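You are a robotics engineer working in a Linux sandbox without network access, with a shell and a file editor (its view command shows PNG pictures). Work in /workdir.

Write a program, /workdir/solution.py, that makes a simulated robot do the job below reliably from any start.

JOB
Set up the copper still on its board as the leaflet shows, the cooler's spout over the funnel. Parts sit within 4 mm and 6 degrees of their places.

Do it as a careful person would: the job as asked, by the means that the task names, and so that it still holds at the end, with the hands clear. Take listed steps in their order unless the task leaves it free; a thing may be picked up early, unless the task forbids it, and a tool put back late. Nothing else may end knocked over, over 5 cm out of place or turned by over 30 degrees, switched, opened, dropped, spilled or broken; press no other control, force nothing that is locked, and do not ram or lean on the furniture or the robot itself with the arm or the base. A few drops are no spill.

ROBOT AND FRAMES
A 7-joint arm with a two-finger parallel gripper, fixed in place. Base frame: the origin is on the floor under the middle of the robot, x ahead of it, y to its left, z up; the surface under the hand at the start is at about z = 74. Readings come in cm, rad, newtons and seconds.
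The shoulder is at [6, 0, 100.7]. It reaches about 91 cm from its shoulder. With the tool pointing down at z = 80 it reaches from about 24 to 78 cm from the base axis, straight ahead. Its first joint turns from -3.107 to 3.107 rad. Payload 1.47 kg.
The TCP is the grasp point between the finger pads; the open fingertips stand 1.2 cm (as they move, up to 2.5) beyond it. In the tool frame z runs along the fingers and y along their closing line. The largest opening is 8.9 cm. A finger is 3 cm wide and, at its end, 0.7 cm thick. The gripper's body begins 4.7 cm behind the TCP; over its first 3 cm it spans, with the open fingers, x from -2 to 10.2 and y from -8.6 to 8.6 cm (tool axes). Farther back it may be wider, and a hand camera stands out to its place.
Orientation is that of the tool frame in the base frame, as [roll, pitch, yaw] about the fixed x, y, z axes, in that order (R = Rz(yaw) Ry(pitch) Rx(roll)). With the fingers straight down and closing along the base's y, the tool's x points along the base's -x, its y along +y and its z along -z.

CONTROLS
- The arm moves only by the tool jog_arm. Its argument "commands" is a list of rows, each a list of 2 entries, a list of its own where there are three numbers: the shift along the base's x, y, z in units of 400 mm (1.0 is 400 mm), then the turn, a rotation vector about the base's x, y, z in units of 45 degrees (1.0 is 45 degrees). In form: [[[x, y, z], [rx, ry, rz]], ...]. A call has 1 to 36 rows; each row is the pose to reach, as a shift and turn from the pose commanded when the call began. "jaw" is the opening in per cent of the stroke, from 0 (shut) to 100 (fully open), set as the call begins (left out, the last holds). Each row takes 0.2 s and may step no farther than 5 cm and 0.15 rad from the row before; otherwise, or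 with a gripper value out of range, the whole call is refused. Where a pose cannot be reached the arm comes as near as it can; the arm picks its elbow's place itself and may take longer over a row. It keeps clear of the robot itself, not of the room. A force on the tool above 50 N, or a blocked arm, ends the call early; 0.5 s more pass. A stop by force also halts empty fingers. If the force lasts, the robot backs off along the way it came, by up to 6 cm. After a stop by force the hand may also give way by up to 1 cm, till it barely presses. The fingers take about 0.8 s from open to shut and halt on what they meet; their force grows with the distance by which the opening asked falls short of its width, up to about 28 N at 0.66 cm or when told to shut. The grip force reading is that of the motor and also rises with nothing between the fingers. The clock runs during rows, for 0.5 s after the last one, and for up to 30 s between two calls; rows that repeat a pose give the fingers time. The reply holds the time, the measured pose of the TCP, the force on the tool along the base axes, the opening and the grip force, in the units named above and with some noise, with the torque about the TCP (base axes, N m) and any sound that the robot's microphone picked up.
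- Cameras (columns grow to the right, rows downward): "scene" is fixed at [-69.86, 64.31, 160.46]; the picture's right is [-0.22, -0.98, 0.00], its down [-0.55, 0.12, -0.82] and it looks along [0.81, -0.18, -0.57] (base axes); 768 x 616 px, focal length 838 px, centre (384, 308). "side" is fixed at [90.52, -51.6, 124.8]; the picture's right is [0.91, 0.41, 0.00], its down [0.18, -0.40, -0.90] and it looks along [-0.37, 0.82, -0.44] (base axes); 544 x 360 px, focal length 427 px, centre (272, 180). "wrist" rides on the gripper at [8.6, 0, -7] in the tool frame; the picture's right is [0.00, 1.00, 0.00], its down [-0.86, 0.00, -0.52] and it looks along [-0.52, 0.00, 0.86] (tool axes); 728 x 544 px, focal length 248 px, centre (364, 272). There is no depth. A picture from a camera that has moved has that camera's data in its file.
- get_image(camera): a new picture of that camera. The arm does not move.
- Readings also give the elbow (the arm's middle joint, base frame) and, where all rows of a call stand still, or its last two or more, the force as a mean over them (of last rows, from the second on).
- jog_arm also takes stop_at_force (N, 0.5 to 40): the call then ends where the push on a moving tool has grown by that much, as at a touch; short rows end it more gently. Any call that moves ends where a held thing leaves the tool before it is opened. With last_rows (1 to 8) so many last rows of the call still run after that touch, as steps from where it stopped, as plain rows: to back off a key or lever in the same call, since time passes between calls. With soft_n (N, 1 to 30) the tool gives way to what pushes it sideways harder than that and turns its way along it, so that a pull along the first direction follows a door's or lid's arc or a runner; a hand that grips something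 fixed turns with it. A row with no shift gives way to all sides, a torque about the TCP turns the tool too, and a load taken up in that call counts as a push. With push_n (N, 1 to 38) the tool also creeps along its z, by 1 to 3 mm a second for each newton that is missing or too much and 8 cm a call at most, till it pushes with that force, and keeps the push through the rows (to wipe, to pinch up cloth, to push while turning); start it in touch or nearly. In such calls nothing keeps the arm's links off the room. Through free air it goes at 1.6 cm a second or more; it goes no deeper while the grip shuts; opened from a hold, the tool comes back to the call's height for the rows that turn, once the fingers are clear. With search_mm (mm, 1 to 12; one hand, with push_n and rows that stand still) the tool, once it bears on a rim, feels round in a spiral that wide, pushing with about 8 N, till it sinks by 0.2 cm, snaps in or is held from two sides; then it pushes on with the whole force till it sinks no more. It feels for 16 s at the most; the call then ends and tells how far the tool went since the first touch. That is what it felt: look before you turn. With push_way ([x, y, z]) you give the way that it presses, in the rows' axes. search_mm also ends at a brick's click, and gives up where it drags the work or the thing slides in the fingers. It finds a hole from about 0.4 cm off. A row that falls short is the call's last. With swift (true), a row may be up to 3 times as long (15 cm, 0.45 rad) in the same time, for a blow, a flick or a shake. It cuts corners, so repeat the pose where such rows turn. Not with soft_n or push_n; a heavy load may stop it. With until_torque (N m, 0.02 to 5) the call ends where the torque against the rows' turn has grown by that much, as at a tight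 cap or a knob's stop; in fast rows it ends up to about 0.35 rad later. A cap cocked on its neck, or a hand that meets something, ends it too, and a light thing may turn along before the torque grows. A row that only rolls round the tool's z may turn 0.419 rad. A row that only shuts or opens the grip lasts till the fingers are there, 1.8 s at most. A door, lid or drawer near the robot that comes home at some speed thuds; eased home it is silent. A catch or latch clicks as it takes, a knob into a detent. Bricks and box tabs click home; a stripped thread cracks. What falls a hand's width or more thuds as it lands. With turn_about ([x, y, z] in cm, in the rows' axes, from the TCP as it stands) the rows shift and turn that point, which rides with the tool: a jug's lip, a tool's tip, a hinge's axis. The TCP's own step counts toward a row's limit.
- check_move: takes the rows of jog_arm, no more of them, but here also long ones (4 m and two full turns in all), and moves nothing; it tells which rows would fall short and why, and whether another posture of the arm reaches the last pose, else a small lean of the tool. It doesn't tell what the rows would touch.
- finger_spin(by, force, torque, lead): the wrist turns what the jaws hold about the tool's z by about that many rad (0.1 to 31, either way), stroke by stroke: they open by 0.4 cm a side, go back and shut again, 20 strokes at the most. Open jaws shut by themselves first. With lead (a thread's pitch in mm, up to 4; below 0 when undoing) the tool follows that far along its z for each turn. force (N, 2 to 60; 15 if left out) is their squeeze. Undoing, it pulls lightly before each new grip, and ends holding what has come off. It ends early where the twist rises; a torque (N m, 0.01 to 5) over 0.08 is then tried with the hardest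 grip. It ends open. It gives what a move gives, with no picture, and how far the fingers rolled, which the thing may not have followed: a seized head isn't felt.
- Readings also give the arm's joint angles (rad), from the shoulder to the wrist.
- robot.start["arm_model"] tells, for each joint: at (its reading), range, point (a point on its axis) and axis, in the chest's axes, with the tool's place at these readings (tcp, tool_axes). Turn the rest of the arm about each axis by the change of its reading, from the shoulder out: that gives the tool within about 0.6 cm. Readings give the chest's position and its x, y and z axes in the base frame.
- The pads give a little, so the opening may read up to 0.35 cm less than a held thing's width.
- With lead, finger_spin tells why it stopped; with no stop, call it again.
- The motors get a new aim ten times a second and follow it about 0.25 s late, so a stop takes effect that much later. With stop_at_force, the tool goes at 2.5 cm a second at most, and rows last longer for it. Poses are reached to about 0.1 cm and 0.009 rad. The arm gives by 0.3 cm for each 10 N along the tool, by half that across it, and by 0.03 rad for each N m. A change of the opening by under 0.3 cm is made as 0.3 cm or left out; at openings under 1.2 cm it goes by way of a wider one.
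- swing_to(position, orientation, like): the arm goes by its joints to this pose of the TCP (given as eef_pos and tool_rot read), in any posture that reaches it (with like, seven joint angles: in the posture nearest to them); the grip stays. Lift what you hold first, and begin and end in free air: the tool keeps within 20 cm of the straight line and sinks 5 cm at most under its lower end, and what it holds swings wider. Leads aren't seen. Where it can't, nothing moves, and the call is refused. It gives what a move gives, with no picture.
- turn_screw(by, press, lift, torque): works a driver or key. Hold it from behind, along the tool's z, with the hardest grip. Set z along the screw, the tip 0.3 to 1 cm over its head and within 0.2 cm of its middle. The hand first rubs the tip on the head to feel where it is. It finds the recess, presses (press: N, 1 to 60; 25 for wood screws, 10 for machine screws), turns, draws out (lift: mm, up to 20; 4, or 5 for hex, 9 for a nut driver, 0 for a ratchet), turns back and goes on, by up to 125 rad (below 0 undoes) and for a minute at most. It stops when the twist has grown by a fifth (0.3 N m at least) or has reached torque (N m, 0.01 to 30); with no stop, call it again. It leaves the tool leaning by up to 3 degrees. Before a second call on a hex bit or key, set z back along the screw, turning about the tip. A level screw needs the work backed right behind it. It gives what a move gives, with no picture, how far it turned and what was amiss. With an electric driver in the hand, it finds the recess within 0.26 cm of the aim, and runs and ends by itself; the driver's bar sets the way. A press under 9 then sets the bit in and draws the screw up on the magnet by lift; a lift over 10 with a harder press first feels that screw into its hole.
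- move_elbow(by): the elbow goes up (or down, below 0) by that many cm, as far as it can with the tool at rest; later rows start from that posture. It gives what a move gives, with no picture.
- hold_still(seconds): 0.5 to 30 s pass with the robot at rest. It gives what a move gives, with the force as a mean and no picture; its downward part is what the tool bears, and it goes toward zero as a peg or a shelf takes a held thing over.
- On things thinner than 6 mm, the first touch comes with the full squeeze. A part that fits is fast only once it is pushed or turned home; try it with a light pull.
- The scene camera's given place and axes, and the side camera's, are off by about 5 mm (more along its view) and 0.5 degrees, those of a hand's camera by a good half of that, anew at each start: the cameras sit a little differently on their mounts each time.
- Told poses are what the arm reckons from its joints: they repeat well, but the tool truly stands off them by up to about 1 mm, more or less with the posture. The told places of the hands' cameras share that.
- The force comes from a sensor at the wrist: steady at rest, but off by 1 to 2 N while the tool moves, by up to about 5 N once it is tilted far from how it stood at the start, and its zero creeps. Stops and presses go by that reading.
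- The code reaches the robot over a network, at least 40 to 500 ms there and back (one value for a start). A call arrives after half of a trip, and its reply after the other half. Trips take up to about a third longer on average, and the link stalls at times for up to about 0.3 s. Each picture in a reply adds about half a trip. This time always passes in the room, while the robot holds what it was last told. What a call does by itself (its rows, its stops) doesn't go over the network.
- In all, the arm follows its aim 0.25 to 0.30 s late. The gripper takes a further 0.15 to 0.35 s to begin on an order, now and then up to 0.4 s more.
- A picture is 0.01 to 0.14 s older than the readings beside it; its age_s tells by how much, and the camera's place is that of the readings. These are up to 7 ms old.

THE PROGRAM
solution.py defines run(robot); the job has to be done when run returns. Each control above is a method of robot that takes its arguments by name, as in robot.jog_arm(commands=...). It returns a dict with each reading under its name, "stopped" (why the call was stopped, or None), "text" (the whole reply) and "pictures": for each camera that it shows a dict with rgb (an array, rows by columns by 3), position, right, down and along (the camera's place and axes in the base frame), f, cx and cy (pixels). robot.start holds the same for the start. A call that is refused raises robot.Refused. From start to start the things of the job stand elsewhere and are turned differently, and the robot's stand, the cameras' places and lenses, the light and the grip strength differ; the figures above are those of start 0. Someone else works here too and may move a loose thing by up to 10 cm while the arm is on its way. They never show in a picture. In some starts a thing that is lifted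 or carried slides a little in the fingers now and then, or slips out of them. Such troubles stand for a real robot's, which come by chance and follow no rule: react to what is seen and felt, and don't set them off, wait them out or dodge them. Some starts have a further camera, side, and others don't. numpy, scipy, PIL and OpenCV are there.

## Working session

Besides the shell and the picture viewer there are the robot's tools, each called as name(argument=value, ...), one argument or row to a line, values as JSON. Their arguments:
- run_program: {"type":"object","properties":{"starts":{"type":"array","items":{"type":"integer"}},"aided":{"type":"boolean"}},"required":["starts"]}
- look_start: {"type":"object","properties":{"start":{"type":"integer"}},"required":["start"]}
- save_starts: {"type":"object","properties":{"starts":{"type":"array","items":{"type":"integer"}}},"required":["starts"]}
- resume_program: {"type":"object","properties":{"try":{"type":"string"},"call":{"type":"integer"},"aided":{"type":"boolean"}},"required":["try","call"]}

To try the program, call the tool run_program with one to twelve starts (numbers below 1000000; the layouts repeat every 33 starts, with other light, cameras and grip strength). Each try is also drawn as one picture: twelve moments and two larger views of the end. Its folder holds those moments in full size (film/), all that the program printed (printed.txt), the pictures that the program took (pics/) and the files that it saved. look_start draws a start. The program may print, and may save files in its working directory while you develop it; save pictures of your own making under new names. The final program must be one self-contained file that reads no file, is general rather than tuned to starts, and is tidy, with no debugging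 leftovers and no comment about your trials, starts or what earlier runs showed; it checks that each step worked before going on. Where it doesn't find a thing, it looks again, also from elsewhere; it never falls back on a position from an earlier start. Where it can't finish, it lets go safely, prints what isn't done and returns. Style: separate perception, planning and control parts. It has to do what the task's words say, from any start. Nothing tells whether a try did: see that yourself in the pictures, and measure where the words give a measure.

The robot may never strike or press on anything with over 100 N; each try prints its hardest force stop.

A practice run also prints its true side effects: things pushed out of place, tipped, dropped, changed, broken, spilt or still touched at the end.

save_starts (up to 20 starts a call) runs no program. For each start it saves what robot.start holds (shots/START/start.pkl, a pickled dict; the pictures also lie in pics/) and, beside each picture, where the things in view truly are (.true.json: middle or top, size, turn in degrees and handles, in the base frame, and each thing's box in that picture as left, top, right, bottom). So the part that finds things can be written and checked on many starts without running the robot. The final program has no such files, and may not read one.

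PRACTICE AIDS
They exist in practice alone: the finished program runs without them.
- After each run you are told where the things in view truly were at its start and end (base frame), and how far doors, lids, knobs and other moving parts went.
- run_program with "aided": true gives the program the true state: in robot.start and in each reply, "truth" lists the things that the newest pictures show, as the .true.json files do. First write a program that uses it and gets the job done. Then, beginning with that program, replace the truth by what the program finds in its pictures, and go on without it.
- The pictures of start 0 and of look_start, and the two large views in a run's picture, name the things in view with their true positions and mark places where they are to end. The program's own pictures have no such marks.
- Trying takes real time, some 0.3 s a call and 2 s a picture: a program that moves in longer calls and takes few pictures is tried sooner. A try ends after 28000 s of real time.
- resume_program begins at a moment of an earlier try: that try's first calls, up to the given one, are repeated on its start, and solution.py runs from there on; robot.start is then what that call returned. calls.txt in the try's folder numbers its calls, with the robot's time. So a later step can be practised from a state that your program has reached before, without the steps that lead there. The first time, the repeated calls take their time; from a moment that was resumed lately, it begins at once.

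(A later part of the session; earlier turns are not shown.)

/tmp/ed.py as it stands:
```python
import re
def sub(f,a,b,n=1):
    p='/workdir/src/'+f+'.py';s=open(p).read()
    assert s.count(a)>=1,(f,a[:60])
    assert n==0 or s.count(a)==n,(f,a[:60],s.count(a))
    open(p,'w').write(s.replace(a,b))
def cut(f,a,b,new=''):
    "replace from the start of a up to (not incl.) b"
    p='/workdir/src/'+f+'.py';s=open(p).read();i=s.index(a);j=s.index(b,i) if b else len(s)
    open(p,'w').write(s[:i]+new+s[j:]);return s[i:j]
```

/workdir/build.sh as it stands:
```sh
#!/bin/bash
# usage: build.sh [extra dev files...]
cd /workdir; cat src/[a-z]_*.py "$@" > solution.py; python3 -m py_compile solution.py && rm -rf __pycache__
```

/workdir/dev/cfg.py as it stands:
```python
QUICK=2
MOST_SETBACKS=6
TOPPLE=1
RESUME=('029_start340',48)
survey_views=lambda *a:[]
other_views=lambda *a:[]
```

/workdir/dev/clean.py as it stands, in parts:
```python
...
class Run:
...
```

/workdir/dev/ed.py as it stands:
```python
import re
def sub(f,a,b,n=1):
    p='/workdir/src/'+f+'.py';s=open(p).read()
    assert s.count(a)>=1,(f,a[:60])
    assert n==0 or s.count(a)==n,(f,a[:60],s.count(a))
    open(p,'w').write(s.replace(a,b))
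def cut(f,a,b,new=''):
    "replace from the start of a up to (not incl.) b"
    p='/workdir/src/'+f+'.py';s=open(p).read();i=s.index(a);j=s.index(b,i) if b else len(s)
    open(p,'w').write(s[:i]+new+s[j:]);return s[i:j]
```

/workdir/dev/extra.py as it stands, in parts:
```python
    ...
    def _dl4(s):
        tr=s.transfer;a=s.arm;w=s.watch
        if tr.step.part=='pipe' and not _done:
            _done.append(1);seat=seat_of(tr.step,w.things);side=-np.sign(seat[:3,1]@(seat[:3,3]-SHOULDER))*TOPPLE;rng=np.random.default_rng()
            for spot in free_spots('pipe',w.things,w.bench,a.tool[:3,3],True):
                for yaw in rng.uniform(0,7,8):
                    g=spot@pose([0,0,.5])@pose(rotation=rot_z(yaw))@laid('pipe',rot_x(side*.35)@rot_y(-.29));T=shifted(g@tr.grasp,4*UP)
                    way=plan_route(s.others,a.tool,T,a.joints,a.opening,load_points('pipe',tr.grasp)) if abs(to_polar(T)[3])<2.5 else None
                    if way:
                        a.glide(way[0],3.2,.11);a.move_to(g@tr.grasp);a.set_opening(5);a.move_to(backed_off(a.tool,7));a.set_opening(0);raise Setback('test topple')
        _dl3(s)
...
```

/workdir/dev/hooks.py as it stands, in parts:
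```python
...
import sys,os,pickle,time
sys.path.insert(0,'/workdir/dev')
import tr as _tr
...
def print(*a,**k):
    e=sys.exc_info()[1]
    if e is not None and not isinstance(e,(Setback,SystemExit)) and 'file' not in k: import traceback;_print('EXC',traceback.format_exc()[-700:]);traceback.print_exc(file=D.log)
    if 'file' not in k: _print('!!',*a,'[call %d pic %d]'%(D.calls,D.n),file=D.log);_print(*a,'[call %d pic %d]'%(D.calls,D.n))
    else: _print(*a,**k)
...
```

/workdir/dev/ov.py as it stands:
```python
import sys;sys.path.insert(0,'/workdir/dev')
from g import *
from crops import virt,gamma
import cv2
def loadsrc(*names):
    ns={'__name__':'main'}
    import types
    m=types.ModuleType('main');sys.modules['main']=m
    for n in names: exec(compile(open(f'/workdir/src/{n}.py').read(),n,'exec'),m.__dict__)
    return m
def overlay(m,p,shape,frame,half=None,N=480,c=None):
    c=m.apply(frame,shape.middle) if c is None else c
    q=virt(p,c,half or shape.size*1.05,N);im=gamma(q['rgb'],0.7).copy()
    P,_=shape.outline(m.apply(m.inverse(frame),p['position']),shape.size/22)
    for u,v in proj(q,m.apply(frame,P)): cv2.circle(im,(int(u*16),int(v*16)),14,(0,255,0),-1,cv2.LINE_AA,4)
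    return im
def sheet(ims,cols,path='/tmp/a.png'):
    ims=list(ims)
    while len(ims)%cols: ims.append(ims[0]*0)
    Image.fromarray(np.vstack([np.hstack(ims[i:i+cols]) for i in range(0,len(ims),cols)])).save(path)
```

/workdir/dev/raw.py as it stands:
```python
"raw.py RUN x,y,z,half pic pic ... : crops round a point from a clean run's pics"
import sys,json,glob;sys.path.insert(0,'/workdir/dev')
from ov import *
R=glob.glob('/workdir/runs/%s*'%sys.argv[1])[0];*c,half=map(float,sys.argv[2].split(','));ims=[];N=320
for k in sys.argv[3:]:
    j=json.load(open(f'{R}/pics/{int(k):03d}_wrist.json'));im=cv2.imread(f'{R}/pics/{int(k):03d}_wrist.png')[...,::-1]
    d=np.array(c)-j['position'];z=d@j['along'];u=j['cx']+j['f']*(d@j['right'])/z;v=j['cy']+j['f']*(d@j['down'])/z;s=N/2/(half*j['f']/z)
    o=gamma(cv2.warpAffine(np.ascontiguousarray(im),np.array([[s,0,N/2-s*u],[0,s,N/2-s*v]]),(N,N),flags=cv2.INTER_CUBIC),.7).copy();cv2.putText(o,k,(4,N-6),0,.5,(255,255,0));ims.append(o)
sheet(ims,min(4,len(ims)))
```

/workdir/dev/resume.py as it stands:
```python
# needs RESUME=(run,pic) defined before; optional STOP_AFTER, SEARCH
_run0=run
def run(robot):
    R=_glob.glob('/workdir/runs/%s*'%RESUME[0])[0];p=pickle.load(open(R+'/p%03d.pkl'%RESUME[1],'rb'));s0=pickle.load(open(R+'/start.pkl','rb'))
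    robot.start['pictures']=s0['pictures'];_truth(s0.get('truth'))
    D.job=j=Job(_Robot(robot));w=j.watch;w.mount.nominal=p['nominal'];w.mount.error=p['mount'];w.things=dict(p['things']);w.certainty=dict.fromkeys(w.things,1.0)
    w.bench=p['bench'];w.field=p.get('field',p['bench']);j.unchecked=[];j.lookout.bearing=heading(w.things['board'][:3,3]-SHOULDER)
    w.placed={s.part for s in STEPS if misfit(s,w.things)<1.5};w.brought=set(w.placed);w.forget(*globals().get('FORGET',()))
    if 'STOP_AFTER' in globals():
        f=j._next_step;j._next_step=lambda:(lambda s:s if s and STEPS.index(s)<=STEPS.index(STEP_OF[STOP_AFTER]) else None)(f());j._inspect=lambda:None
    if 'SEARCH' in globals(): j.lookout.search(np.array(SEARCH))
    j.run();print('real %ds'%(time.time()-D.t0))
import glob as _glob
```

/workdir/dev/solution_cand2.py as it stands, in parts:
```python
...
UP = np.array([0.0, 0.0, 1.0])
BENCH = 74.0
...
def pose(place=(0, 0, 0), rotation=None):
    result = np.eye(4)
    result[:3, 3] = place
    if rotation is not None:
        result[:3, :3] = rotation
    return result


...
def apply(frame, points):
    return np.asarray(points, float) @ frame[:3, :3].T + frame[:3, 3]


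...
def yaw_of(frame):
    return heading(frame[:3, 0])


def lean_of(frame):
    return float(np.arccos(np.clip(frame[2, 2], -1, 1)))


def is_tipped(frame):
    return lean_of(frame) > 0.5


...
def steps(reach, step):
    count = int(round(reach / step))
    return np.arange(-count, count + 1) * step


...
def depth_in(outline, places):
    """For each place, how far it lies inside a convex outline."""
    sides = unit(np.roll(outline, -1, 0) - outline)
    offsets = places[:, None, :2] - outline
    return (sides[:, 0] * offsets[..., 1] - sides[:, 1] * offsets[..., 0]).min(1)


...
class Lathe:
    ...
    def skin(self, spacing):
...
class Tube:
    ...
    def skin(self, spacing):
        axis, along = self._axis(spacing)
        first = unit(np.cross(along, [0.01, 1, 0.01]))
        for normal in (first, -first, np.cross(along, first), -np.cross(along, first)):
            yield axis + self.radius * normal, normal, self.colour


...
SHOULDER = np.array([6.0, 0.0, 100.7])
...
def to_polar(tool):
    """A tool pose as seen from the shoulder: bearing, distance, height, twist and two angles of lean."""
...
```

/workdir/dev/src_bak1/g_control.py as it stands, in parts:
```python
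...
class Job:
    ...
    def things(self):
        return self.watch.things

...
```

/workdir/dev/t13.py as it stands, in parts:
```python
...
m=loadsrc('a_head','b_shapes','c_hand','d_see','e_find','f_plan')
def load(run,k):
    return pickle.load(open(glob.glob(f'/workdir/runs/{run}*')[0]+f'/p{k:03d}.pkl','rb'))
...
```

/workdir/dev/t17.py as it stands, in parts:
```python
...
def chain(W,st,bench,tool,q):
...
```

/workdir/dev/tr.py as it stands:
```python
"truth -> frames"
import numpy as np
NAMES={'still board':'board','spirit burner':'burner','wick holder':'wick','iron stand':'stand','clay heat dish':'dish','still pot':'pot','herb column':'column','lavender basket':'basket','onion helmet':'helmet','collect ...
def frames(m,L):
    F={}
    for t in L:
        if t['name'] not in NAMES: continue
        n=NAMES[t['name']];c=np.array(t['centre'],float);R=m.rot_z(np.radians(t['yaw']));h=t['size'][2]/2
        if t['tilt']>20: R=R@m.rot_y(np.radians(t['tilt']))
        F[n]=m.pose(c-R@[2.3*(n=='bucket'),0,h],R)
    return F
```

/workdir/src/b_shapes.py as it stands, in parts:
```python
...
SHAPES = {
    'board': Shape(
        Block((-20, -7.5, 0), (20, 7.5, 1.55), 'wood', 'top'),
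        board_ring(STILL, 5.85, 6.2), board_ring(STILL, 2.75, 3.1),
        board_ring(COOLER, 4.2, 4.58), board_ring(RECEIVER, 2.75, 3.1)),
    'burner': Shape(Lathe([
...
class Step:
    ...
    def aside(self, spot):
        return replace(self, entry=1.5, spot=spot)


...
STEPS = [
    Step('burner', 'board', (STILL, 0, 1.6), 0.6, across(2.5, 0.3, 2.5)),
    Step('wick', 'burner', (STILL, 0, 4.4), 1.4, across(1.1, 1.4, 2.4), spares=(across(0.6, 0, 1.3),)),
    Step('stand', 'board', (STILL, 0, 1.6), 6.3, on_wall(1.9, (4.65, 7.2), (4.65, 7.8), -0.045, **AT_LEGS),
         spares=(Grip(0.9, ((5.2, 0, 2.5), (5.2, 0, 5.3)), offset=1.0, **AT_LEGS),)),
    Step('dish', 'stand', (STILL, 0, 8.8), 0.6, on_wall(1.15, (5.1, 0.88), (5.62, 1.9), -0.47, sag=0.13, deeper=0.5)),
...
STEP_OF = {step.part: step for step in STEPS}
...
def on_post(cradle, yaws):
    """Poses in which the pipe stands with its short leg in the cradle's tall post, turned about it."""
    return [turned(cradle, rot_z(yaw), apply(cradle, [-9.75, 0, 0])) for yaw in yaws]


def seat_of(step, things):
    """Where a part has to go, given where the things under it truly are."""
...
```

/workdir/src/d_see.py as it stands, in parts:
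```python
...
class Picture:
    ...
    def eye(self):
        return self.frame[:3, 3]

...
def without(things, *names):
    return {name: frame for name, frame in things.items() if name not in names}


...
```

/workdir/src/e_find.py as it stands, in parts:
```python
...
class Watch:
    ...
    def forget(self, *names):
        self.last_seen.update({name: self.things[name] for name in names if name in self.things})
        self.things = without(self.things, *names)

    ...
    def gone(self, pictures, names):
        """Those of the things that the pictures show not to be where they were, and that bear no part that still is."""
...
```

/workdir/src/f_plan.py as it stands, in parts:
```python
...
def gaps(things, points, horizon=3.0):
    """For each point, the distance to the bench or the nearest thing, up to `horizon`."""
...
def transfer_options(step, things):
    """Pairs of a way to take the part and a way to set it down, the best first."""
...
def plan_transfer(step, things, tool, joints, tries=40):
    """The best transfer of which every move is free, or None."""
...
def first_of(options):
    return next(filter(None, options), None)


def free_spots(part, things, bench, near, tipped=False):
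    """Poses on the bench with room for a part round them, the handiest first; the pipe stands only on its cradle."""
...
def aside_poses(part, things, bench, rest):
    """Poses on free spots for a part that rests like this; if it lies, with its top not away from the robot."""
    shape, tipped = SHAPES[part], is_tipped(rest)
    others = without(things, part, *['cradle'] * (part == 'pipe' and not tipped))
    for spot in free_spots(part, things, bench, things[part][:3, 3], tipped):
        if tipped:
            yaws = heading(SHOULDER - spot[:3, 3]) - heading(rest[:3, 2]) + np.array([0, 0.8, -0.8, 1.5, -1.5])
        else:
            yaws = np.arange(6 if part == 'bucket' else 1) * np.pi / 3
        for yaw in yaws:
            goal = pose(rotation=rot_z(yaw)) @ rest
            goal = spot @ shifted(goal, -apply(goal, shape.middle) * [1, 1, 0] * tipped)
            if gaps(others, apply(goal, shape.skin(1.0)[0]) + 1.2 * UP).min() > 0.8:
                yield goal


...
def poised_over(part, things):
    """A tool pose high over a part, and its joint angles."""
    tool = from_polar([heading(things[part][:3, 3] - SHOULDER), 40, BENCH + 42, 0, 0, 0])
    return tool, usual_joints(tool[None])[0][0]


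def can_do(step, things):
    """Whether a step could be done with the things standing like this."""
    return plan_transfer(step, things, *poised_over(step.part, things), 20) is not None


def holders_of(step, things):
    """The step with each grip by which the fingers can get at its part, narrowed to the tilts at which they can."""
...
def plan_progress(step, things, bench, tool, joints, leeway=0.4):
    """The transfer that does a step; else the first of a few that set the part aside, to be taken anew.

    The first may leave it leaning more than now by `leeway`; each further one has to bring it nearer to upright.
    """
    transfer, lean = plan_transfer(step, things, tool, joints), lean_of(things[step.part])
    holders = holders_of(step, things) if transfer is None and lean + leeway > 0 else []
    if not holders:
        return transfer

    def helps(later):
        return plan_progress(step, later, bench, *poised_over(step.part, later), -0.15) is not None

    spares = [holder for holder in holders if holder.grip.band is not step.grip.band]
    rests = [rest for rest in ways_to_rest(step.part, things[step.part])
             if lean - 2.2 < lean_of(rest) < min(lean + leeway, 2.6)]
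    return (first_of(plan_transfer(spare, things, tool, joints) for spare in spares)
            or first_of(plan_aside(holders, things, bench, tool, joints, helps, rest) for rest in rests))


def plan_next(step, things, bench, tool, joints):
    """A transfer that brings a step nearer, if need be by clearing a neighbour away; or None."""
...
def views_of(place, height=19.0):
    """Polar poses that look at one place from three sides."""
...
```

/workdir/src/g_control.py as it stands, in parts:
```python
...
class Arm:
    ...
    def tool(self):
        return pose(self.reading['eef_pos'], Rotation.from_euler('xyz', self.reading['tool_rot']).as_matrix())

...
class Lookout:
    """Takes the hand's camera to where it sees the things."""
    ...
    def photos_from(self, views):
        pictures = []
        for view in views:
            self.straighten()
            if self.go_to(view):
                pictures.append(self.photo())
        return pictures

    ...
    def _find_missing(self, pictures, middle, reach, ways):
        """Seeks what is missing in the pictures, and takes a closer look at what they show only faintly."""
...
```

```bash
cd /workdir && head -16 runs/034_start340/log.txt | cut -c1-170; cd dev; cat > t36.py <<'E'
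from t13 import *
p=load('029_start340',48);W=p['things'];print(p['bench'],p['field'])
print([s[:3,3] for s in m.free_spots('pipe',W,p['bench'],W['pipe'][:3,3],True)])
E
python3 t36.py; python3 show.py 033_start340 1 2 3 14
```

```text
== pipe call 0 1s tilt 18 [-0.12 78.51 84.79  0.87 -0.26 -0.18] [  0.52  58.76 106.11   1.83  -0.26  -0.18] q3 0.1
  call 1 jog_arm {'jaw': 40.5} -> [81.81 -8.76 91.33] F [-0.1  0.1 -1.1] open 3.64 0.0  q [-0.16  0.93  0.11  0.91 -0.14  1.   -0.8 ]
 [pic 0 call 2 5s]
  follow pipe sc 0.89 sup 0.79 n 221 moved [-0.06  0.06  0.  ] 0.2deg err [ 0.02  0.1  -0.05] lean 0.0/0 dyaw 0.1
  call 3 jog_arm {'stop_at_force': 4.0} -> [83.98 -9.13 84.86] F [-0.2  0.1  0.1] open 3.64 0.0 
  call 4 jog_arm {'jaw': 0.0} -> [83.97 -9.14 84.9 ] F [-0.2 -0.1 -0.2] open 1.19 28.0  q [-0.15  1.11  0.1   0.77 -0.14  0.95 -0.81]
  call 8 jog_arm {'jaw': 56.3} -> [59.2  -5.82 80.49] F [ 0.1  0.1 -0.5] open 5.0 0.0  q [ 0.32  0.41 -0.44  2.1   0.36  0.55  2.04] heard: thud
  call 9 jog_arm {} -> [58.21 -5.95 87.47] F [ 0.5 -0.1 -0.4] open 5.0 0.0  q [ 0.38  0.23 -0.52  2.11  0.22  0.7   2.14] heard: thud
  call 10 jog_arm {'jaw': 0.0} -> [58.2  -5.95 87.45] F [ 0.6 -0.2 -0.4] open 0.0 20.2  q [ 0.38  0.23 -0.52  2.11  0.22  0.7   2.14]
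!! Setback: test topple. [call 10 pic 1]
  call 12 swing_to {} -> [58.16 -5.97 90.41] F [ 0.2  0.4 -0.3] open 0.0 20.6  q [ 0.14  0.16 -0.27  2.08  0.1   0.76  2.22]
  call 13 swing_to {} -> [58.18 -5.96 90.42] F [ 0.3 -0.1 -0.1] open 0.0 20.4  q [ 0.    0.16 -0.13  2.08  0.07  0.76  2.24]
 [pic 1 call 15 41s]
 [pic 2 call 17 46s]
 [pic 3 call 19 52s]
  _sight pipe sc 0.31 sup 0.21 n 308  err [23.68 -5.3  74.  ] lean 96.3/96 dyaw 126.3 at [78.71 -2.44 75.72] 44s
[[104.44  13.16]
 [104.15  13.59]
 [103.39  14.25]
 [101.12  16.23]
 [ 73.92  40.08]
 [ 73.17  40.74]
 [ 72.7   40.97]
 [ 38.59  51.03]
 [ 37.59  51.16]
 [ 15.24  51.23]
 [ 14.25  51.23]
 [ 13.27  51.06]
 [ 12.33  50.72]
 [ 11.47  50.22]
 [ 10.71  49.58]
 [ 10.07  48.82]
 [  9.58  47.96]
 [  9.24  47.03]
 [  9.06  46.05]
 [  9.06  45.05]
 [  9.24  44.08]
 [  9.58  43.14]
 [ 10.07  42.28]
 [ 10.71  41.52]
 [ 56.45  -9.58]
 [ 76.18 -18.36]
 [ 76.93 -18.37]
 [ 85.07 -10.41]
 [ 91.74  -3.88]
 [ 92.53  -3.11]] [[123.19   0.6 ]
 [120.19   6.6 ]
 [118.19  10.6 ]
 [ 86.19  64.6 ]
 [ 79.19  72.6 ]
 [ 69.19  82.6 ]
 [ 59.19  91.6 ]
 [ 44.19  98.6 ]
 [ 41.19  98.6 ]
 [ 31.19  88.6 ]
 [ -4.81  52.6 ]
 [ -4.81  49.6 ]
 [ 84.19 -39.4 ]
 [ 86.19 -39.4 ]
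 [107.19 -19.4 ]
 [115.19 -11.4 ]
 [123.19  -3.4 ]]
[array([64., -6., 74.]), array([24., 36., 74.]), array([56.,  4., 74.])]
```

View /tmp/a.png

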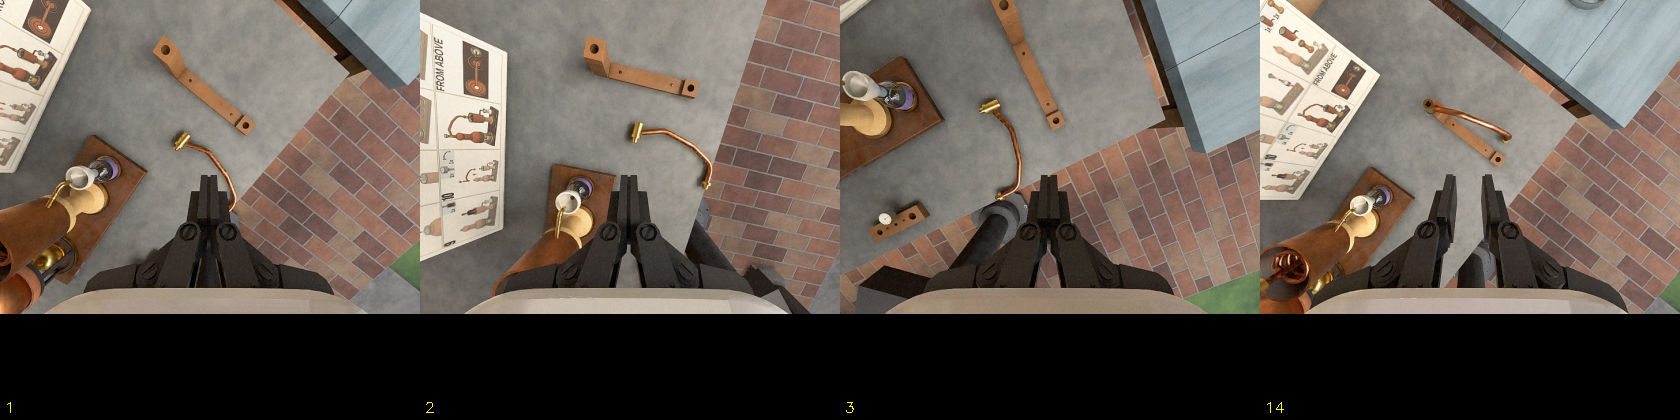

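```bash
cd /workdir/dev && cat > /tmp/e.py <<'E'
import sys;sys.path.insert(0,'/workdir/dev')
from ed import *
sub('f_plan','''            if gaps(others, apply(goal, shape.skin(1.0)[0]) + 1.2 * UP).min() > 0.8:
''','''            points = apply(goal, shape.skin(1.0)[0])
            if gaps(others, points + 1.2 * UP).min() > 0.8 and depth_in(bench, points).min() > -2:
''')
s=open('/workdir/dev/extra.py').read()
s=s.replace("side=-np.sign(seat[:3,1]@(seat[:3,3]-SHOULDER))*TOPPLE;","side=TOPPLE[0];")
s=s.replace("for spot in free_spots('pipe',w.things,w.bench,a.tool[:3,3],True):","for spot in [pose([*TOPPLE[1:3],74])]:").replace("for yaw in rng.uniform(0,7,8):","for yaw in np.radians(TOPPLE[3]+np.array([0,10,-10,180])):")
open('/workdir/dev/extra.py','w').write(s)
E
python3 /tmp/e.py; cd ..; sed -i 's/^TOPPLE=.*/TOPPLE=(-1,58,-4,-44)/' dev/cfg.py; cat >> dev/cfg.py <<'E'
_se=Lookout.search
def _se2(s,place):
    s.ns=getattr(s,'ns',0)+1
    if s.ns>3: raise SystemExit
    if not s.wanted or s.ns<4:
        w=s.watch;P=s.photos_from(views_of(np.r_[place[:2],BENCH],24));w.forget(*w.gone(P,w.things));s._find_missing(P,place,26,4)
        if s.wanted: print('NOT FOUND',s.wanted);raise SystemExit
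Lookout.search=_se2
E
./build.sh dev/hooks.py dev/cfg.py dev/extra.py dev/resume.py
```

```text
(no output)
```

resume_program(
  try="029_start340",
  call=173,
  aided=true,
)

```text
start 340: the program ran to its end; ended at 648 s after 61 calls; force stops 0; side effects: none; picture: runs/035_start340/film.png
truly, at the start (base frame, cm): still board middle [59.4, 26.8, 75.1], turned -44.0 degrees; spirit burner middle [39.1, 25.1, 76.1], turned 104.0 degrees; wick holder middle [56.9, -9.2, 75.7], turned -146.0 degrees; iron stand middle [37.4, 45.5, 77.9], turned -44.0 degrees; clay heat dish middle [14.8, 45.5, 75.0], turned -150.0 degrees; still pot middle [28.4, 31.5, 78.2], turned -45.0 degrees; herb column middle [46.5, 19.3, 76.9], turned -45.0 degrees; lavender basket middle [53.7, 14.9, 77.0], turned 127.0 degrees; onion helmet middle [58.8, 7.5, 77.7], turned -30.0 degrees; collecting flask middle [61.1, -4.1, 76.8], turned 56.0 degrees; enamel funnel middle [48.6, 3.9, 75.9], turned -1.0 degrees; cooler pedestal middle [86.0, 10.5, 78.6], turned 71.0 degrees; cooler bucket middle [78.1, -0.5, 78.3], turned -45.0 degrees; cooling coil middle [71.0, -10.4, 79.8], turned 18.0 degrees; swan neck pipe middle [83.6, -9.7, 80.1], turned -135.0 degrees; dial thermometer middle [42.6, 14.1, 75.7], turned -165.0 degrees
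truly, at the end (base frame, cm): still board middle [59.4, 26.8, 75.1], turned -44.0 degrees; spirit burner middle [50.6, 35.5, 77.7], turned 135.0 degrees; iron stand middle [50.4, 35.5, 79.5], turned -43.0 degrees; clay heat dish middle [50.4, 35.5, 83.8], turned 120.0 degrees; still pot middle [50.4, 35.5, 88.0], turned -70.0 degrees; herb column middle [50.4, 35.5, 93.9], turned -44.0 degrees; onion helmet middle [50.5, 35.6, 99.3], turned -14.0 degrees; collecting flask middle [70.8, 16.1, 78.4], turned 73.0 degrees; enamel funnel middle [70.9, 16.0, 81.6], turned 15.0 degrees; cooler pedestal middle [64.6, 22.0, 80.2], turned 73.0 degrees; cooler bucket middle [66.2, 20.4, 88.5], turned -44.0 degrees; cooling coil middle [64.5, 22.1, 91.1], turned 49.0 degrees; swan neck pipe middle [57.6, 28.9, 101.4], turned -44.0 degrees; dial thermometer middle [50.5, 35.6, 106.5], turned 166.0 degrees
Setback: test topple. [call 10 pic 1]
The still is set up. [call 61 pic 15]
real 263s [call 61 pic 15]
```

```bash
cd /workdir && grep -A75 "test topple" runs/035_start340/log.txt | cut -c1-170 | grep "==\|in_hand\|PLACED\|touch\|at_seat\|follow"; sed -i 's/^TOPPLE=.*/TOPPLE=(1,65,3,-44)/' dev/cfg.py; ./build.sh dev/hooks.py dev/cfg.py dev/extra.py dev/resume.py
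```

```text
== pipe call 25 105s tilt 85 [ 0.03 53.62 77.37  2.43  0.12  0.37] [  0.5   56.33 105.6    1.31  -1.46  -0.29] q3 -0.1
  follow pipe sc 0.97 sup 0.76 n 221 moved [-0.08 -0.05  0.07] 1.1deg err [-0.03  0.16  0.01] lean 97.0/96 dyaw -0.1
  in_hand pipe sc 0.73 sup 0.73 n 95 moved [-0.18 -0.21  0.13] 1.6deg err [-0.16 -0.08  0.01] lean 1.7/1 dyaw 0.5
  touch short 0.04 [-0.09 -0.05  0.04]
  at_seat pipe sc 0.87 sup 0.64 n 212 moved [0.01 0.01 0.  ] 0.3deg err [-0.21 -0.1  -0.03] lean 0.0/0 dyaw -0.0
  PLACED pipe misfit 0.23 [-0.01  0.03  0.  ] TRUE [-0.    0.26  0.05] 0
== thermometer call 43 199s tilt 20 [ 0.38 39.33 78.94  1.2   0.   -0.35] [  0.68  57.19 109.71   0.39   0.    -0.35] q3 -0.1
  follow thermometer sc 1.00 sup 0.80 n 109 moved [ 0.04 -0.02  0.  ] 0.0deg err [ 0.02 -0.03  0.05] lean 0.0/0
  in_hand thermometer sc 0.89 sup 0.89 n 87 moved [-0.01 -0.04  0.02] 0.1deg err [-0.02 -0.02  0.01] lean 0.4/0
  touch short 0.03 [-0.01 -0.01  0.03]
  at_seat thermometer sc 0.86 sup 0.65 n 110 moved [0.   0.02 0.  ] 0.0deg err [-0.04  0.03  0.02] lean 0.0/0
  PLACED thermometer misfit 0.02 [0.02 0.2  0.  ] TRUE [-0.02  0.15  0.  ] 0
```

resume_program(
  try="029_start340",
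  call=173,
  aided=true,
)

```text
start 340: the program ran to its end; ended at 565 s after 27 calls; force stops 0; side effects: none; picture: runs/036_start340/film.png
truly, at the start (base frame, cm): still board middle [59.4, 26.8, 75.1], turned -44.0 degrees; spirit burner middle [39.1, 25.1, 76.1], turned 104.0 degrees; wick holder middle [56.9, -9.2, 75.7], turned -146.0 degrees; iron stand middle [37.4, 45.5, 77.9], turned -44.0 degrees; clay heat dish middle [14.8, 45.5, 75.0], turned -150.0 degrees; still pot middle [28.4, 31.5, 78.2], turned -45.0 degrees; herb column middle [46.5, 19.3, 76.9], turned -45.0 degrees; lavender basket middle [53.7, 14.9, 77.0], turned 127.0 degrees; onion helmet middle [58.8, 7.5, 77.7], turned -30.0 degrees; collecting flask middle [61.1, -4.1, 76.8], turned 56.0 degrees; enamel funnel middle [48.6, 3.9, 75.9], turned -1.0 degrees; cooler pedestal middle [86.0, 10.5, 78.6], turned 71.0 degrees; cooler bucket middle [78.1, -0.5, 78.3], turned -45.0 degrees; cooling coil middle [71.0, -10.4, 79.8], turned 18.0 degrees; swan neck pipe middle [83.6, -9.7, 80.1], turned -135.0 degrees; dial thermometer middle [42.6, 14.1, 75.7], turned -165.0 degrees
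truly, at the end (base frame, cm): still board middle [59.4, 26.8, 75.1], turned -44.0 degrees; spirit burner middle [50.6, 35.5, 77.7], turned 135.0 degrees; iron stand middle [50.4, 35.5, 79.5], turned -43.0 degrees; clay heat dish middle [50.4, 35.5, 83.8], turned 120.0 degrees; still pot middle [50.4, 35.5, 88.0], turned -70.0 degrees; herb column middle [50.4, 35.5, 93.9], turned -44.0 degrees; onion helmet middle [50.4, 35.5, 99.3], turned -14.0 degrees; collecting flask middle [70.8, 16.1, 78.4], turned 73.0 degrees; enamel funnel middle [70.9, 16.0, 81.6], turned 15.0 degrees; cooler pedestal middle [64.6, 22.0, 80.2], turned 73.0 degrees; cooler bucket middle [66.2, 20.4, 88.5], turned -44.0 degrees; cooling coil middle [64.6, 22.1, 91.1], turned 49.0 degrees; swan neck pipe middle [62.0, 2.5, 75.1], turned -59.0 degrees; dial thermometer middle [42.6, 14.1, 75.7], turned -165.0 degrees
Setback: test topple. [call 10 pic 1]
NO PLAN pipe [66.86  5.55 75.82] 96.86329104961496 [call 26 pic 7]
real 294s [call 27 pic 8]
```

```bash
cd /workdir/dev && cat > t34.py <<'E'
from t17 import *
from show import load
np.set_printoptions(suppress=True,precision=2,linewidth=200)
p=load(sys.argv[1],int(sys.argv[2]));W=dict(p['things']);st=m.STEP_OF['pipe'];print(W['pipe']);print(W['cradle'])
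o=m.without(W,'pipe');bench=p['bench'];tool=m.pose(p['tcp'],p['R']);q=p['q']
H=m.holders_of(st,W);print([np.degrees(h.grip.tilts).round() for h in H])
for goal in m.aside_poses('pipe',W,bench,np.eye(4)):
    n=[len(list(m.islice(m.transfer_options(h.aside(goal),W),12))) for h in H]
    tr=m.first_of(m.plan_transfer(h.aside(goal),W,tool,q,12) for h in H)
    print(np.degrees(m.yaw_of(goal)).round(),n,tr is not None,m.can_do(st,{**W,'pipe':goal}))
print([np.degrees(m.yaw_of(s)).round() for s in m.on_post(W['cradle'],m.steps(3,.5))])
for s in m.on_post(W['cradle'],m.steps(3,.5)):
    pts=m.apply(s,m.SHAPES['pipe'].skin(1.0)[0]);print(np.degrees(m.yaw_of(s)).round(),m.depth_in(bench,pts).min().round(1),m.depth_in(p['field'],pts).min().round(1),m.gaps(m.without(o,'cradle'),pts+1.2*m.UP).min().round(1),[len(list(m.islice(m.transfer_options(h.aside(s),W),12))) for h in H],m.can_do(st,{**W,'pipe':s}))
E
OMP_NUM_THREADS=1 python3 t34.py 036_start340 7
```

```text
[[ 0.52 -0.08 -0.85 66.86]
 [-0.85 -0.1  -0.52  5.55]
 [-0.05  0.99 -0.12 75.82]
 [ 0.    0.    0.    1.  ]]
[[-0.71  0.7   0.   83.65]
 [-0.7  -0.71 -0.   -9.55]
 [-0.   -0.    1.   74.39]
 [ 0.    0.    0.    1.  ]]
[array([ -45.,  -52.,  -68.,  -78.,  -90., -105., -135.])]
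-136.0 [0] False True
-164.0 [0] False True
167.0 [0] False True
138.0 [2] True False
110.0 [4] False False
81.0 [1] False False
52.0 [0] False False
[np.float64(52.0), np.float64(81.0), np.float64(110.0), np.float64(138.0), np.float64(167.0), np.float64(-164.0), np.float64(-136.0), np.float64(-107.0), np.float64(-78.0), np.float64(-50.0), np.float64(-21.0), np.float64(8.0), np.float64(36.0)]
52.0 0.2 11.3 1.6 [0] False
81.0 0.5 17.1 3.0 [1] False
110.0 0.6 22.4 3.0 [4] False
138.0 0.5 22.4 2.9 [2] False
167.0 0.5 19.0 3.0 [0] True
-164.0 0.5 12.3 3.0 [0] True
-136.0 0.5 9.9 3.0 [0] True
-107.0 -8.9 12.1 3.0 [0] True
-78.0 -16.0 5.8 3.0 [0] True
-50.0 -18.9 3.0 3.0 [0] False
-21.0 -18.2 4.5 3.0 [0] False
8.0 -13.4 10.6 3.0 [0] False
36.0 -5.3 10.0 3.0 [0] False
```

```bash
cd /workdir/dev && cat > /tmp/e.py <<'E'
import sys;sys.path.insert(0,'/workdir/dev')
from ed import *
sub('f_plan','''    The first may leave it leaning more than now by `leeway`; each further one has to bring it nearer to upright.
''','''    The first may leave it leaning more than now by `leeway`; each further one has to bring it nearer to upright,
    but for one more once it stands.
''')
sub('f_plan','''        return plan_progress(step, later, bench, *poised_over(step.part, later), -0.15) is not None
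''','''        stood_up = is_tipped(things[step.part]) and not is_tipped(later[step.part])
        return plan_progress(step, later, bench, *poised_over(step.part, later), 0.1 if stood_up else -0.15) is not None
''')
E
python3 /tmp/e.py; cat > t37.py <<'E'
from t17 import *
from show import load
p=load(sys.argv[1],int(sys.argv[2]));W=dict(p['things']);st=m.STEP_OF[sys.argv[3]]
print(chain(W,st,p['bench'],m.pose(p['tcp'],p['R']),p['q']))
E
export OMP_NUM_THREADS=1; python3 t37.py 036_start340 7 pipe & python3 t37.py 032_start413 86 pipe; wait
```

```text
 w1.2>0 6/90 (7s) |SEAT w1.2>0 0/0 (0s)
 w1.2>0 13/87 (13s) | w1.2>0 30/30 (6s) |SEAT w1.2>0 18/18 (0s)
```

```bash
cd /workdir && ./build.sh dev/hooks.py dev/cfg.py dev/extra.py dev/resume.py
```

```text
(no output)
```

resume_program(
  try="029_start340",
  call=173,
  aided=true,
)

```text
start 340: the program ran to its end; ended at 725 s after 88 calls; force stops 0; side effects: none; picture: runs/037_start340/film.png
truly, at the start (base frame, cm): still board middle [59.4, 26.8, 75.1], turned -44.0 degrees; spirit burner middle [39.1, 25.1, 76.1], turned 104.0 degrees; wick holder middle [56.9, -9.2, 75.7], turned -146.0 degrees; iron stand middle [37.4, 45.5, 77.9], turned -44.0 degrees; clay heat dish middle [14.8, 45.5, 75.0], turned -150.0 degrees; still pot middle [28.4, 31.5, 78.2], turned -45.0 degrees; herb column middle [46.5, 19.3, 76.9], turned -45.0 degrees; lavender basket middle [53.7, 14.9, 77.0], turned 127.0 degrees; onion helmet middle [58.8, 7.5, 77.7], turned -30.0 degrees; collecting flask middle [61.1, -4.1, 76.8], turned 56.0 degrees; enamel funnel middle [48.6, 3.9, 75.9], turned -1.0 degrees; cooler pedestal middle [86.0, 10.5, 78.6], turned 71.0 degrees; cooler bucket middle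 [78.1, -0.5, 78.3], turned -45.0 degrees; cooling coil middle [71.0, -10.4, 79.8], turned 18.0 degrees; swan neck pipe middle [83.6, -9.7, 80.1], turned -135.0 degrees; dial thermometer middle [42.6, 14.1, 75.7], turned -165.0 degrees
truly, at the end (base frame, cm): still board middle [59.4, 26.8, 75.1], turned -44.0 degrees; spirit burner middle [50.6, 35.5, 77.7], turned 135.0 degrees; iron stand middle [50.4, 35.5, 79.5], turned -43.0 degrees; clay heat dish middle [50.4, 35.5, 83.8], turned 120.0 degrees; still pot middle [50.4, 35.5, 88.0], turned -70.0 degrees; herb column middle [50.4, 35.5, 93.9], turned -44.0 degrees; onion helmet middle [50.4, 35.5, 99.3], turned -14.0 degrees; collecting flask middle [70.8, 16.1, 78.4], turned 73.0 degrees; enamel funnel middle [70.9, 16.0, 81.6], turned 15.0 degrees; cooler pedestal middle [64.6, 22.0, 80.2], turned 73.0 degrees; cooler bucket middle [66.2, 20.4, 88.5], turned -44.0 degrees; cooling coil middle [64.6, 22.1, 91.1], turned 49.0 degrees; swan neck pipe middle [57.5, 28.7, 101.4], turned -44.0 degrees; dial thermometer middle [50.4, 35.4, 106.5], turned -134.0 degrees
Setback: test topple. [call 10 pic 1]
aside pipe [call 26 pic 7]
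aside pipe [call 47 pic 13]
The still is set up. [call 88 pic 24]
real 384s [call 88 pic 24]
```

```bash
cd /workdir; cp -r src dev/src_bak13; cp dev/solution_cand2.py solution.py; cd dev; cat t31.py t32.py clean.py
```

```text
from clean import *
import show,time;show.m=m
r=Run('031_start1022');w=r.w
for s in m.STEPS[:12]: w.things[s.part]=m.seat_of(s,w.things)
sh=m.SHAPES['coil'];fr=pickle.load(open('/tmp/coil1022.pkl','rb'));w.forget('coil')
sp=m.Overview.spots
def sp2(*a):
    for sc,frames in sp(*a): print('   %.2f'%sc,len(frames),m.apply(frames[0],sh.middle),[round(np.degrees(np.arccos(f[:3,2]@fr[:3,2]))) for f in frames[:10]]);yield sc,frames
m.Overview.spots=sp2
for ks in ((217,219,221),(251,253,255,259,261,263,267,271),(251,253,255,259,261,263,267,271,283,285,287,291,296,298,300,303,307,310)):
    P=[r.pic(k,3.6) for k in ks];t=time.time()
    ov=m.Overview(P,np.array([50,-35,74.]),66,1.0,w.field).leaving_out(m.without(w.things,'rack','coil'))
    s=w._sight('coil',ov,4);print(s.score,s.support,s.colour,s.frame is not None and (m.apply(s.frame,m.SHAPES['coil'].middle),np.degrees(m.lean_of(s.frame))),time.time()-t)
    w.forget('pipe')
from clean import *
import time
r=Run('031_start1022');w=r.w
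for s in m.STEPS[:12]: w.things[s.part]=m.seat_of(s,w.things)
w.things['coil']=pickle.load(open('/tmp/coil1022.pkl','rb'));st=m.STEP_OF['coil']
for th in (m.without(w.things,'pipe'),w.things):
    t=time.time();print([(h.grip.width,np.degrees(h.grip.tilts)) for h in m.holders_of(st,th)])
    tr=m.plan_next(st,th,w.bench,*m.poised_over('coil',th))
    print(tr and (tr.step.part,tr.step.grip.width,tr.step.spot is not None and np.degrees(m.lean_of(tr.step.spot)),m.to_polar(tr.pick),m.to_polar(tr.place)),time.time()-t)
"pictures of a clean (hookless) run"
import sys,json,glob,os;sys.path.insert(0,'/workdir/dev')
from ov import *
np.set_printoptions(suppress=True,precision=2,linewidth=200)
m=loadsrc('a_head','b_shapes','c_hand','d_see','e_find','f_plan')
class Run:
    def __init__(s,run,survey=8):
        s.R=glob.glob('/workdir/runs/%s*'%run)[0];s.ids=sorted(int(os.path.basename(f)[:3]) for f in glob.glob(s.R+'/pics/*_wrist.json'))
        nom=pickle.load(open('/workdir/runs/026_start222/p001.pkl','rb'))['nominal'];s.w=w=m.Watch(np.eye(4),s.raw(0));w.mount.nominal=nom
        c=s.R+'/survey.pkl'
        if not os.path.exists(c):
            P=[s.pic(k,8.88) for k in s.ids[1:survey+1]];mid=m.from_polar([m.heading(P[1].eye-m.SHOULDER),55,74,0,0,0])[:3,3];w.find_all(P,mid)
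            pickle.dump((w.things,w.mount.error,w.field,w.bench,w.certainty),open(c,'wb'))
        w.things,w.mount.error,w.field,w.bench,w.certainty=pickle.load(open(c,'rb'))
    def raw(s,k):
        j=json.load(open(f'{s.R}/pics/{k:03d}_wrist.json'));j['rgb']=cv2.imread(f'{s.R}/pics/{k:03d}_wrist.png')[...,::-1].copy();return j
    def pic(s,k,opening):
        r=s.raw(k);return m.Picture(r,s.w.mount,m.camera_pose(r)@m.inverse(s.w.mount.nominal),opening)
if __name__=='__main__':
    r=Run(sys.argv[1]);print(r.w.mount.error,r.w.missing,{k:round(v,2) for k,v in r.w.certainty.items()})
```

```bash
cd /workdir/dev; export OMP_NUM_THREADS=1; timeout 500 python3 t32.py; python3 raw.py 031_start1022 $(python3 -c "
import pickle;f=pickle.load(open('/tmp/coil1022.pkl','rb'));c=f[:3,3]+5*f[:3,2];print('%.1f,%.1f,%.1f,14'%tuple(c))") 217 219 221 251
```

```text
(no output)
```

View /tmp/a.png

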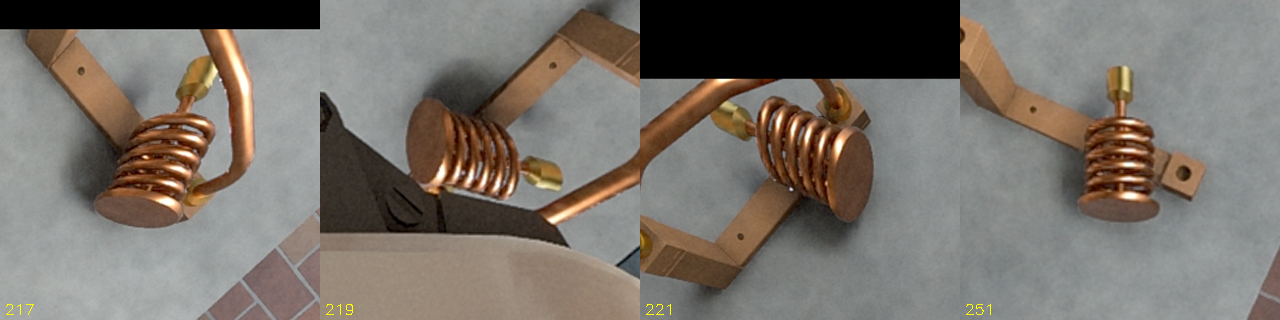

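```bash
cd /workdir/dev; export OMP_NUM_THREADS=1; cat > t32.py <<'E'
from clean import *
import time
r=Run('031_start1022');w=r.w
for s in m.STEPS[:12]: w.things[s.part]=m.seat_of(s,w.things)
w.things['coil']=pickle.load(open('/tmp/coil1022.pkl','rb'));st=m.STEP_OF['coil']
pp=m.plan_progress
def pp2(step,th,b,tool,q,lee=.4):
    t=time.time();r=pp(step,th,b,tool,q,lee)
    if lee==.4: print('  progress',step.part,'pipe' in th and round(np.degrees(m.yaw_of(th['pipe']))),r is not None,'%ds'%(time.time()-t))
    return r
m.plan_progress=pp2
th=w.things if sys.argv[1]=='1' else m.without(w.things,'pipe')
t=time.time();print([(h.grip.width,np.degrees(h.grip.tilts)) for h in m.holders_of(st,th)])
tr=m.plan_next(st,th,w.bench,*m.poised_over('coil',th))
print(tr and (tr.step.part,tr.step.grip.width,tr.step.spot is not None and np.degrees(m.lean_of(tr.step.spot)),m.to_polar(tr.pick),m.to_polar(tr.place)),time.time()-t)
E
timeout 300 python3 -u t32.py 0 > /tmp/o0 2>&1 & timeout 300 python3 -u t32.py 1 > /tmp/o1 2>&1; wait; cat /tmp/o0 /tmp/o1
```

```text
[(2.3, array([120., 135.])), (6.0, array([105., 120., 135.]))]
  progress coil False True 5s
('coil', 2.3, np.float64(96.00000000000001), array([-1.09, 83.22, 79.79, -0.08, -0.01, -0.57]), array([-1.05, 56.67, 78.43, -2.29, -0.  , -0.42])) 8.103118658065796
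[(6.0, array([105.]))]
  progress coil -180 False 13s
  progress coil False True 5s
  progress coil 180 False 3s
```

```bash
cd /workdir/dev; export OMP_NUM_THREADS=1; cat > t38.py <<'E'
from clean import *
import time
r=Run('031_start1022');w=r.w
for s in m.STEPS[:12]: w.things[s.part]=m.seat_of(s,w.things)
w.things['coil']=pickle.load(open('/tmp/coil1022.pkl','rb'));st=m.STEP_OF['pipe'];W=w.things
print(W['cradle'][:3,3],W['coil'][:3,3],W['coil'][:3,2])
pr=m.plan_route
def pr2(*a,**k):
    t=time.time();r=pr(*a,**k);print('   route',r is not None,'%.0fs'%(time.time()-t),end='');return r
m.plan_route=pr2
for goal in m.aside_poses('pipe',W,w.bench,np.eye(4)):
    print('\nyaw',round(np.degrees(m.yaw_of(goal))),goal[:3,3]);t=time.time()
    tr=m.plan_transfer(st.aside(goal),W,*m.poised_over('coil',W),3);print(tr is not None,time.time()-t)
E
timeout 300 python3 -u t38.py
```

```text
[ 47.4  -70.96  74.39] [ 41.01 -64.9   77.54] [ 0.39 -0.92  0.05]

yaw 180 [ 47.4  -70.96  74.39]
   route True 0s   route True 0sTrue 0.677990198135376

yaw 151 [ 48.62 -66.3   74.39]
   route True 0s   route True 0sTrue 0.7207162380218506

yaw 122 [ 51.94 -62.79  74.39]
   route True 0s   route True 0sTrue 0.7681992053985596

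yaw 94 [ 56.52 -61.3   74.39]
False 3.449936866760254

yaw 65 [ 61.27 -62.19  74.39]
False 3.9037930965423584

yaw 36 [ 65.   -65.25  74.39]
False 3.2922542095184326

yaw 8 [ 66.81 -69.72  74.39]
False 3.2377471923828125

yaw -9 [ 66.79 -72.47  74.39]
False 3.6458687782287598
```

```bash
cd /workdir/dev; export OMP_NUM_THREADS=1; cat > t39.py <<'E'
from clean import *
import time,signal,cProfile,pstats
r=Run('031_start1022');w=r.w
for s in m.STEPS[:12]: w.things[s.part]=m.seat_of(s,w.things)
w.things['coil']=pickle.load(open('/tmp/coil1022.pkl','rb'));st=m.STEP_OF['coil'];W=w.things
W['pipe']=m.on_post(W['cradle'],[-.5*int(sys.argv[1])])[0]
pr=m.plan_route
def pr2(*a,**k):
    t=time.time();r=pr(*a,**k);print('r%s%d:%.0f'%('L' if len(a)>5 else '',r is not None,time.time()-t),end=' ');return r
m.plan_route=pr2
def h(*a): raise KeyboardInterrupt
signal.signal(signal.SIGALRM,h);signal.alarm(120);P=cProfile.Profile();P.enable()
try: print(m.plan_progress(st,W,w.bench,*m.poised_over('coil',W)) is not None)
except KeyboardInterrupt: pass
P.disable();pstats.Stats(P).sort_stats('cumtime').print_stats(14)
E
python3 -u t39.py 1 > /tmp/o0 2>&1 & python3 -u t39.py 2 > /tmp/o1 2>&1; wait; cut -c1-600 /tmp/o0 | head -30; head -3 /tmp/o1 | cut -c1-600
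```

```text
r1:0 rL0:1 r1:0 rL0:1 r1:0 r1:0 rL0:1 r1:0 rL0:1 r1:0 rL0:1 r1:0 rL0:1 r1:0 rL0:1 r1:0 rL0:1 r1:0 rL0:1 r1:0 rL0:1 r1:0 rL0:1 r1:0 rL0:1 r1:0 r1:0 r1:0 rL0:2 r1:0 r1:0 rL0:2 r1:0 r1:0 rL0:1 r1:0 r1:0 rL0:1 r1:0 rL0:1 r1:0 rL0:1 r1:0 rL0:1 r1:0 rL0:1 r1:0 rL0:1 r1:0 rL0:1 r1:0 rL0:1 r1:0 rL0:1 r1:0 rL0:1 r1:0 r1:0 r1:0 rL0:1 r1:0 r1:0 rL0:1 r1:0 r1:0 rL0:1 r1:0 r1:0 rL0:1 r1:0 rL0:1 r1:0 rL0:1 r1:0 rL0:1 r1:0 rL0:1 r1:0 rL0:1 r1:0 rL0:1 r1:0 rL0:1 r1:0 rL0:1 r1:0 rL0:1 r1:0 rL0:1 r1:0 rL0:1 r1:0 r1:0 r1:0 rL0:1 r1:0 rL0:1 r1:0 r1:0 rL0:1 r1:0 r1:0 r1:0 r1:0 rL0:1 r1:0 rL0:1 r1:0 rL0:1 r1:0 rL0:

   Ordered by: cumulative time
   List reduced from 306 to 14 due to restriction <14>

   ncalls  tottime  percall  cumtime  percall filename:lineno(function)
       10    0.000    0.000  196.565   19.656 f_plan:379(<genexpr>)
       65    0.001    0.000  130.821    2.013 f_plan:303(can_set_down)
    75/64    0.000    0.000  123.569    1.931 f_plan:336(first_of)
   164/64    0.001    0.000  118.709    1.855 {built-in method builtins.next}
       19    0.003    0.000  116.329    6.123 f_plan:313(plan_transfer)
        2    0.000    0.000  115.187   57.593 f_plan:432(<genexpr>)
        2    0.000    0.000  115.137   57.568 f_plan:373(plan_aside)
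        2    0.000    0.000  115.137   57.568 f_plan:381(<genexpr>)
      154    0.004    0.000  109.013    0.708 /workdir/dev/t39.py:8(pr2)
      154    0.240    0.002  109.002    0.708 f_plan:119(plan_route)
     7616   10.407    0.001   57.656    0.008 f_plan:15(gaps)
    16383    0.294    0.000   31.846    0.002 f_plan:73(sampled)
  1245073   29.700    0.000   29.700    0.000 {method 'reduce' of 'numpy.ufunc' objects}
   213592    5.616    0.000   20.509    0.000 a_head:45(vector_of)


r1:0 rL1:0 r1:0 rL1:1 True
         3297318 function calls (3297295 primitive calls) in 6.512 seconds
```

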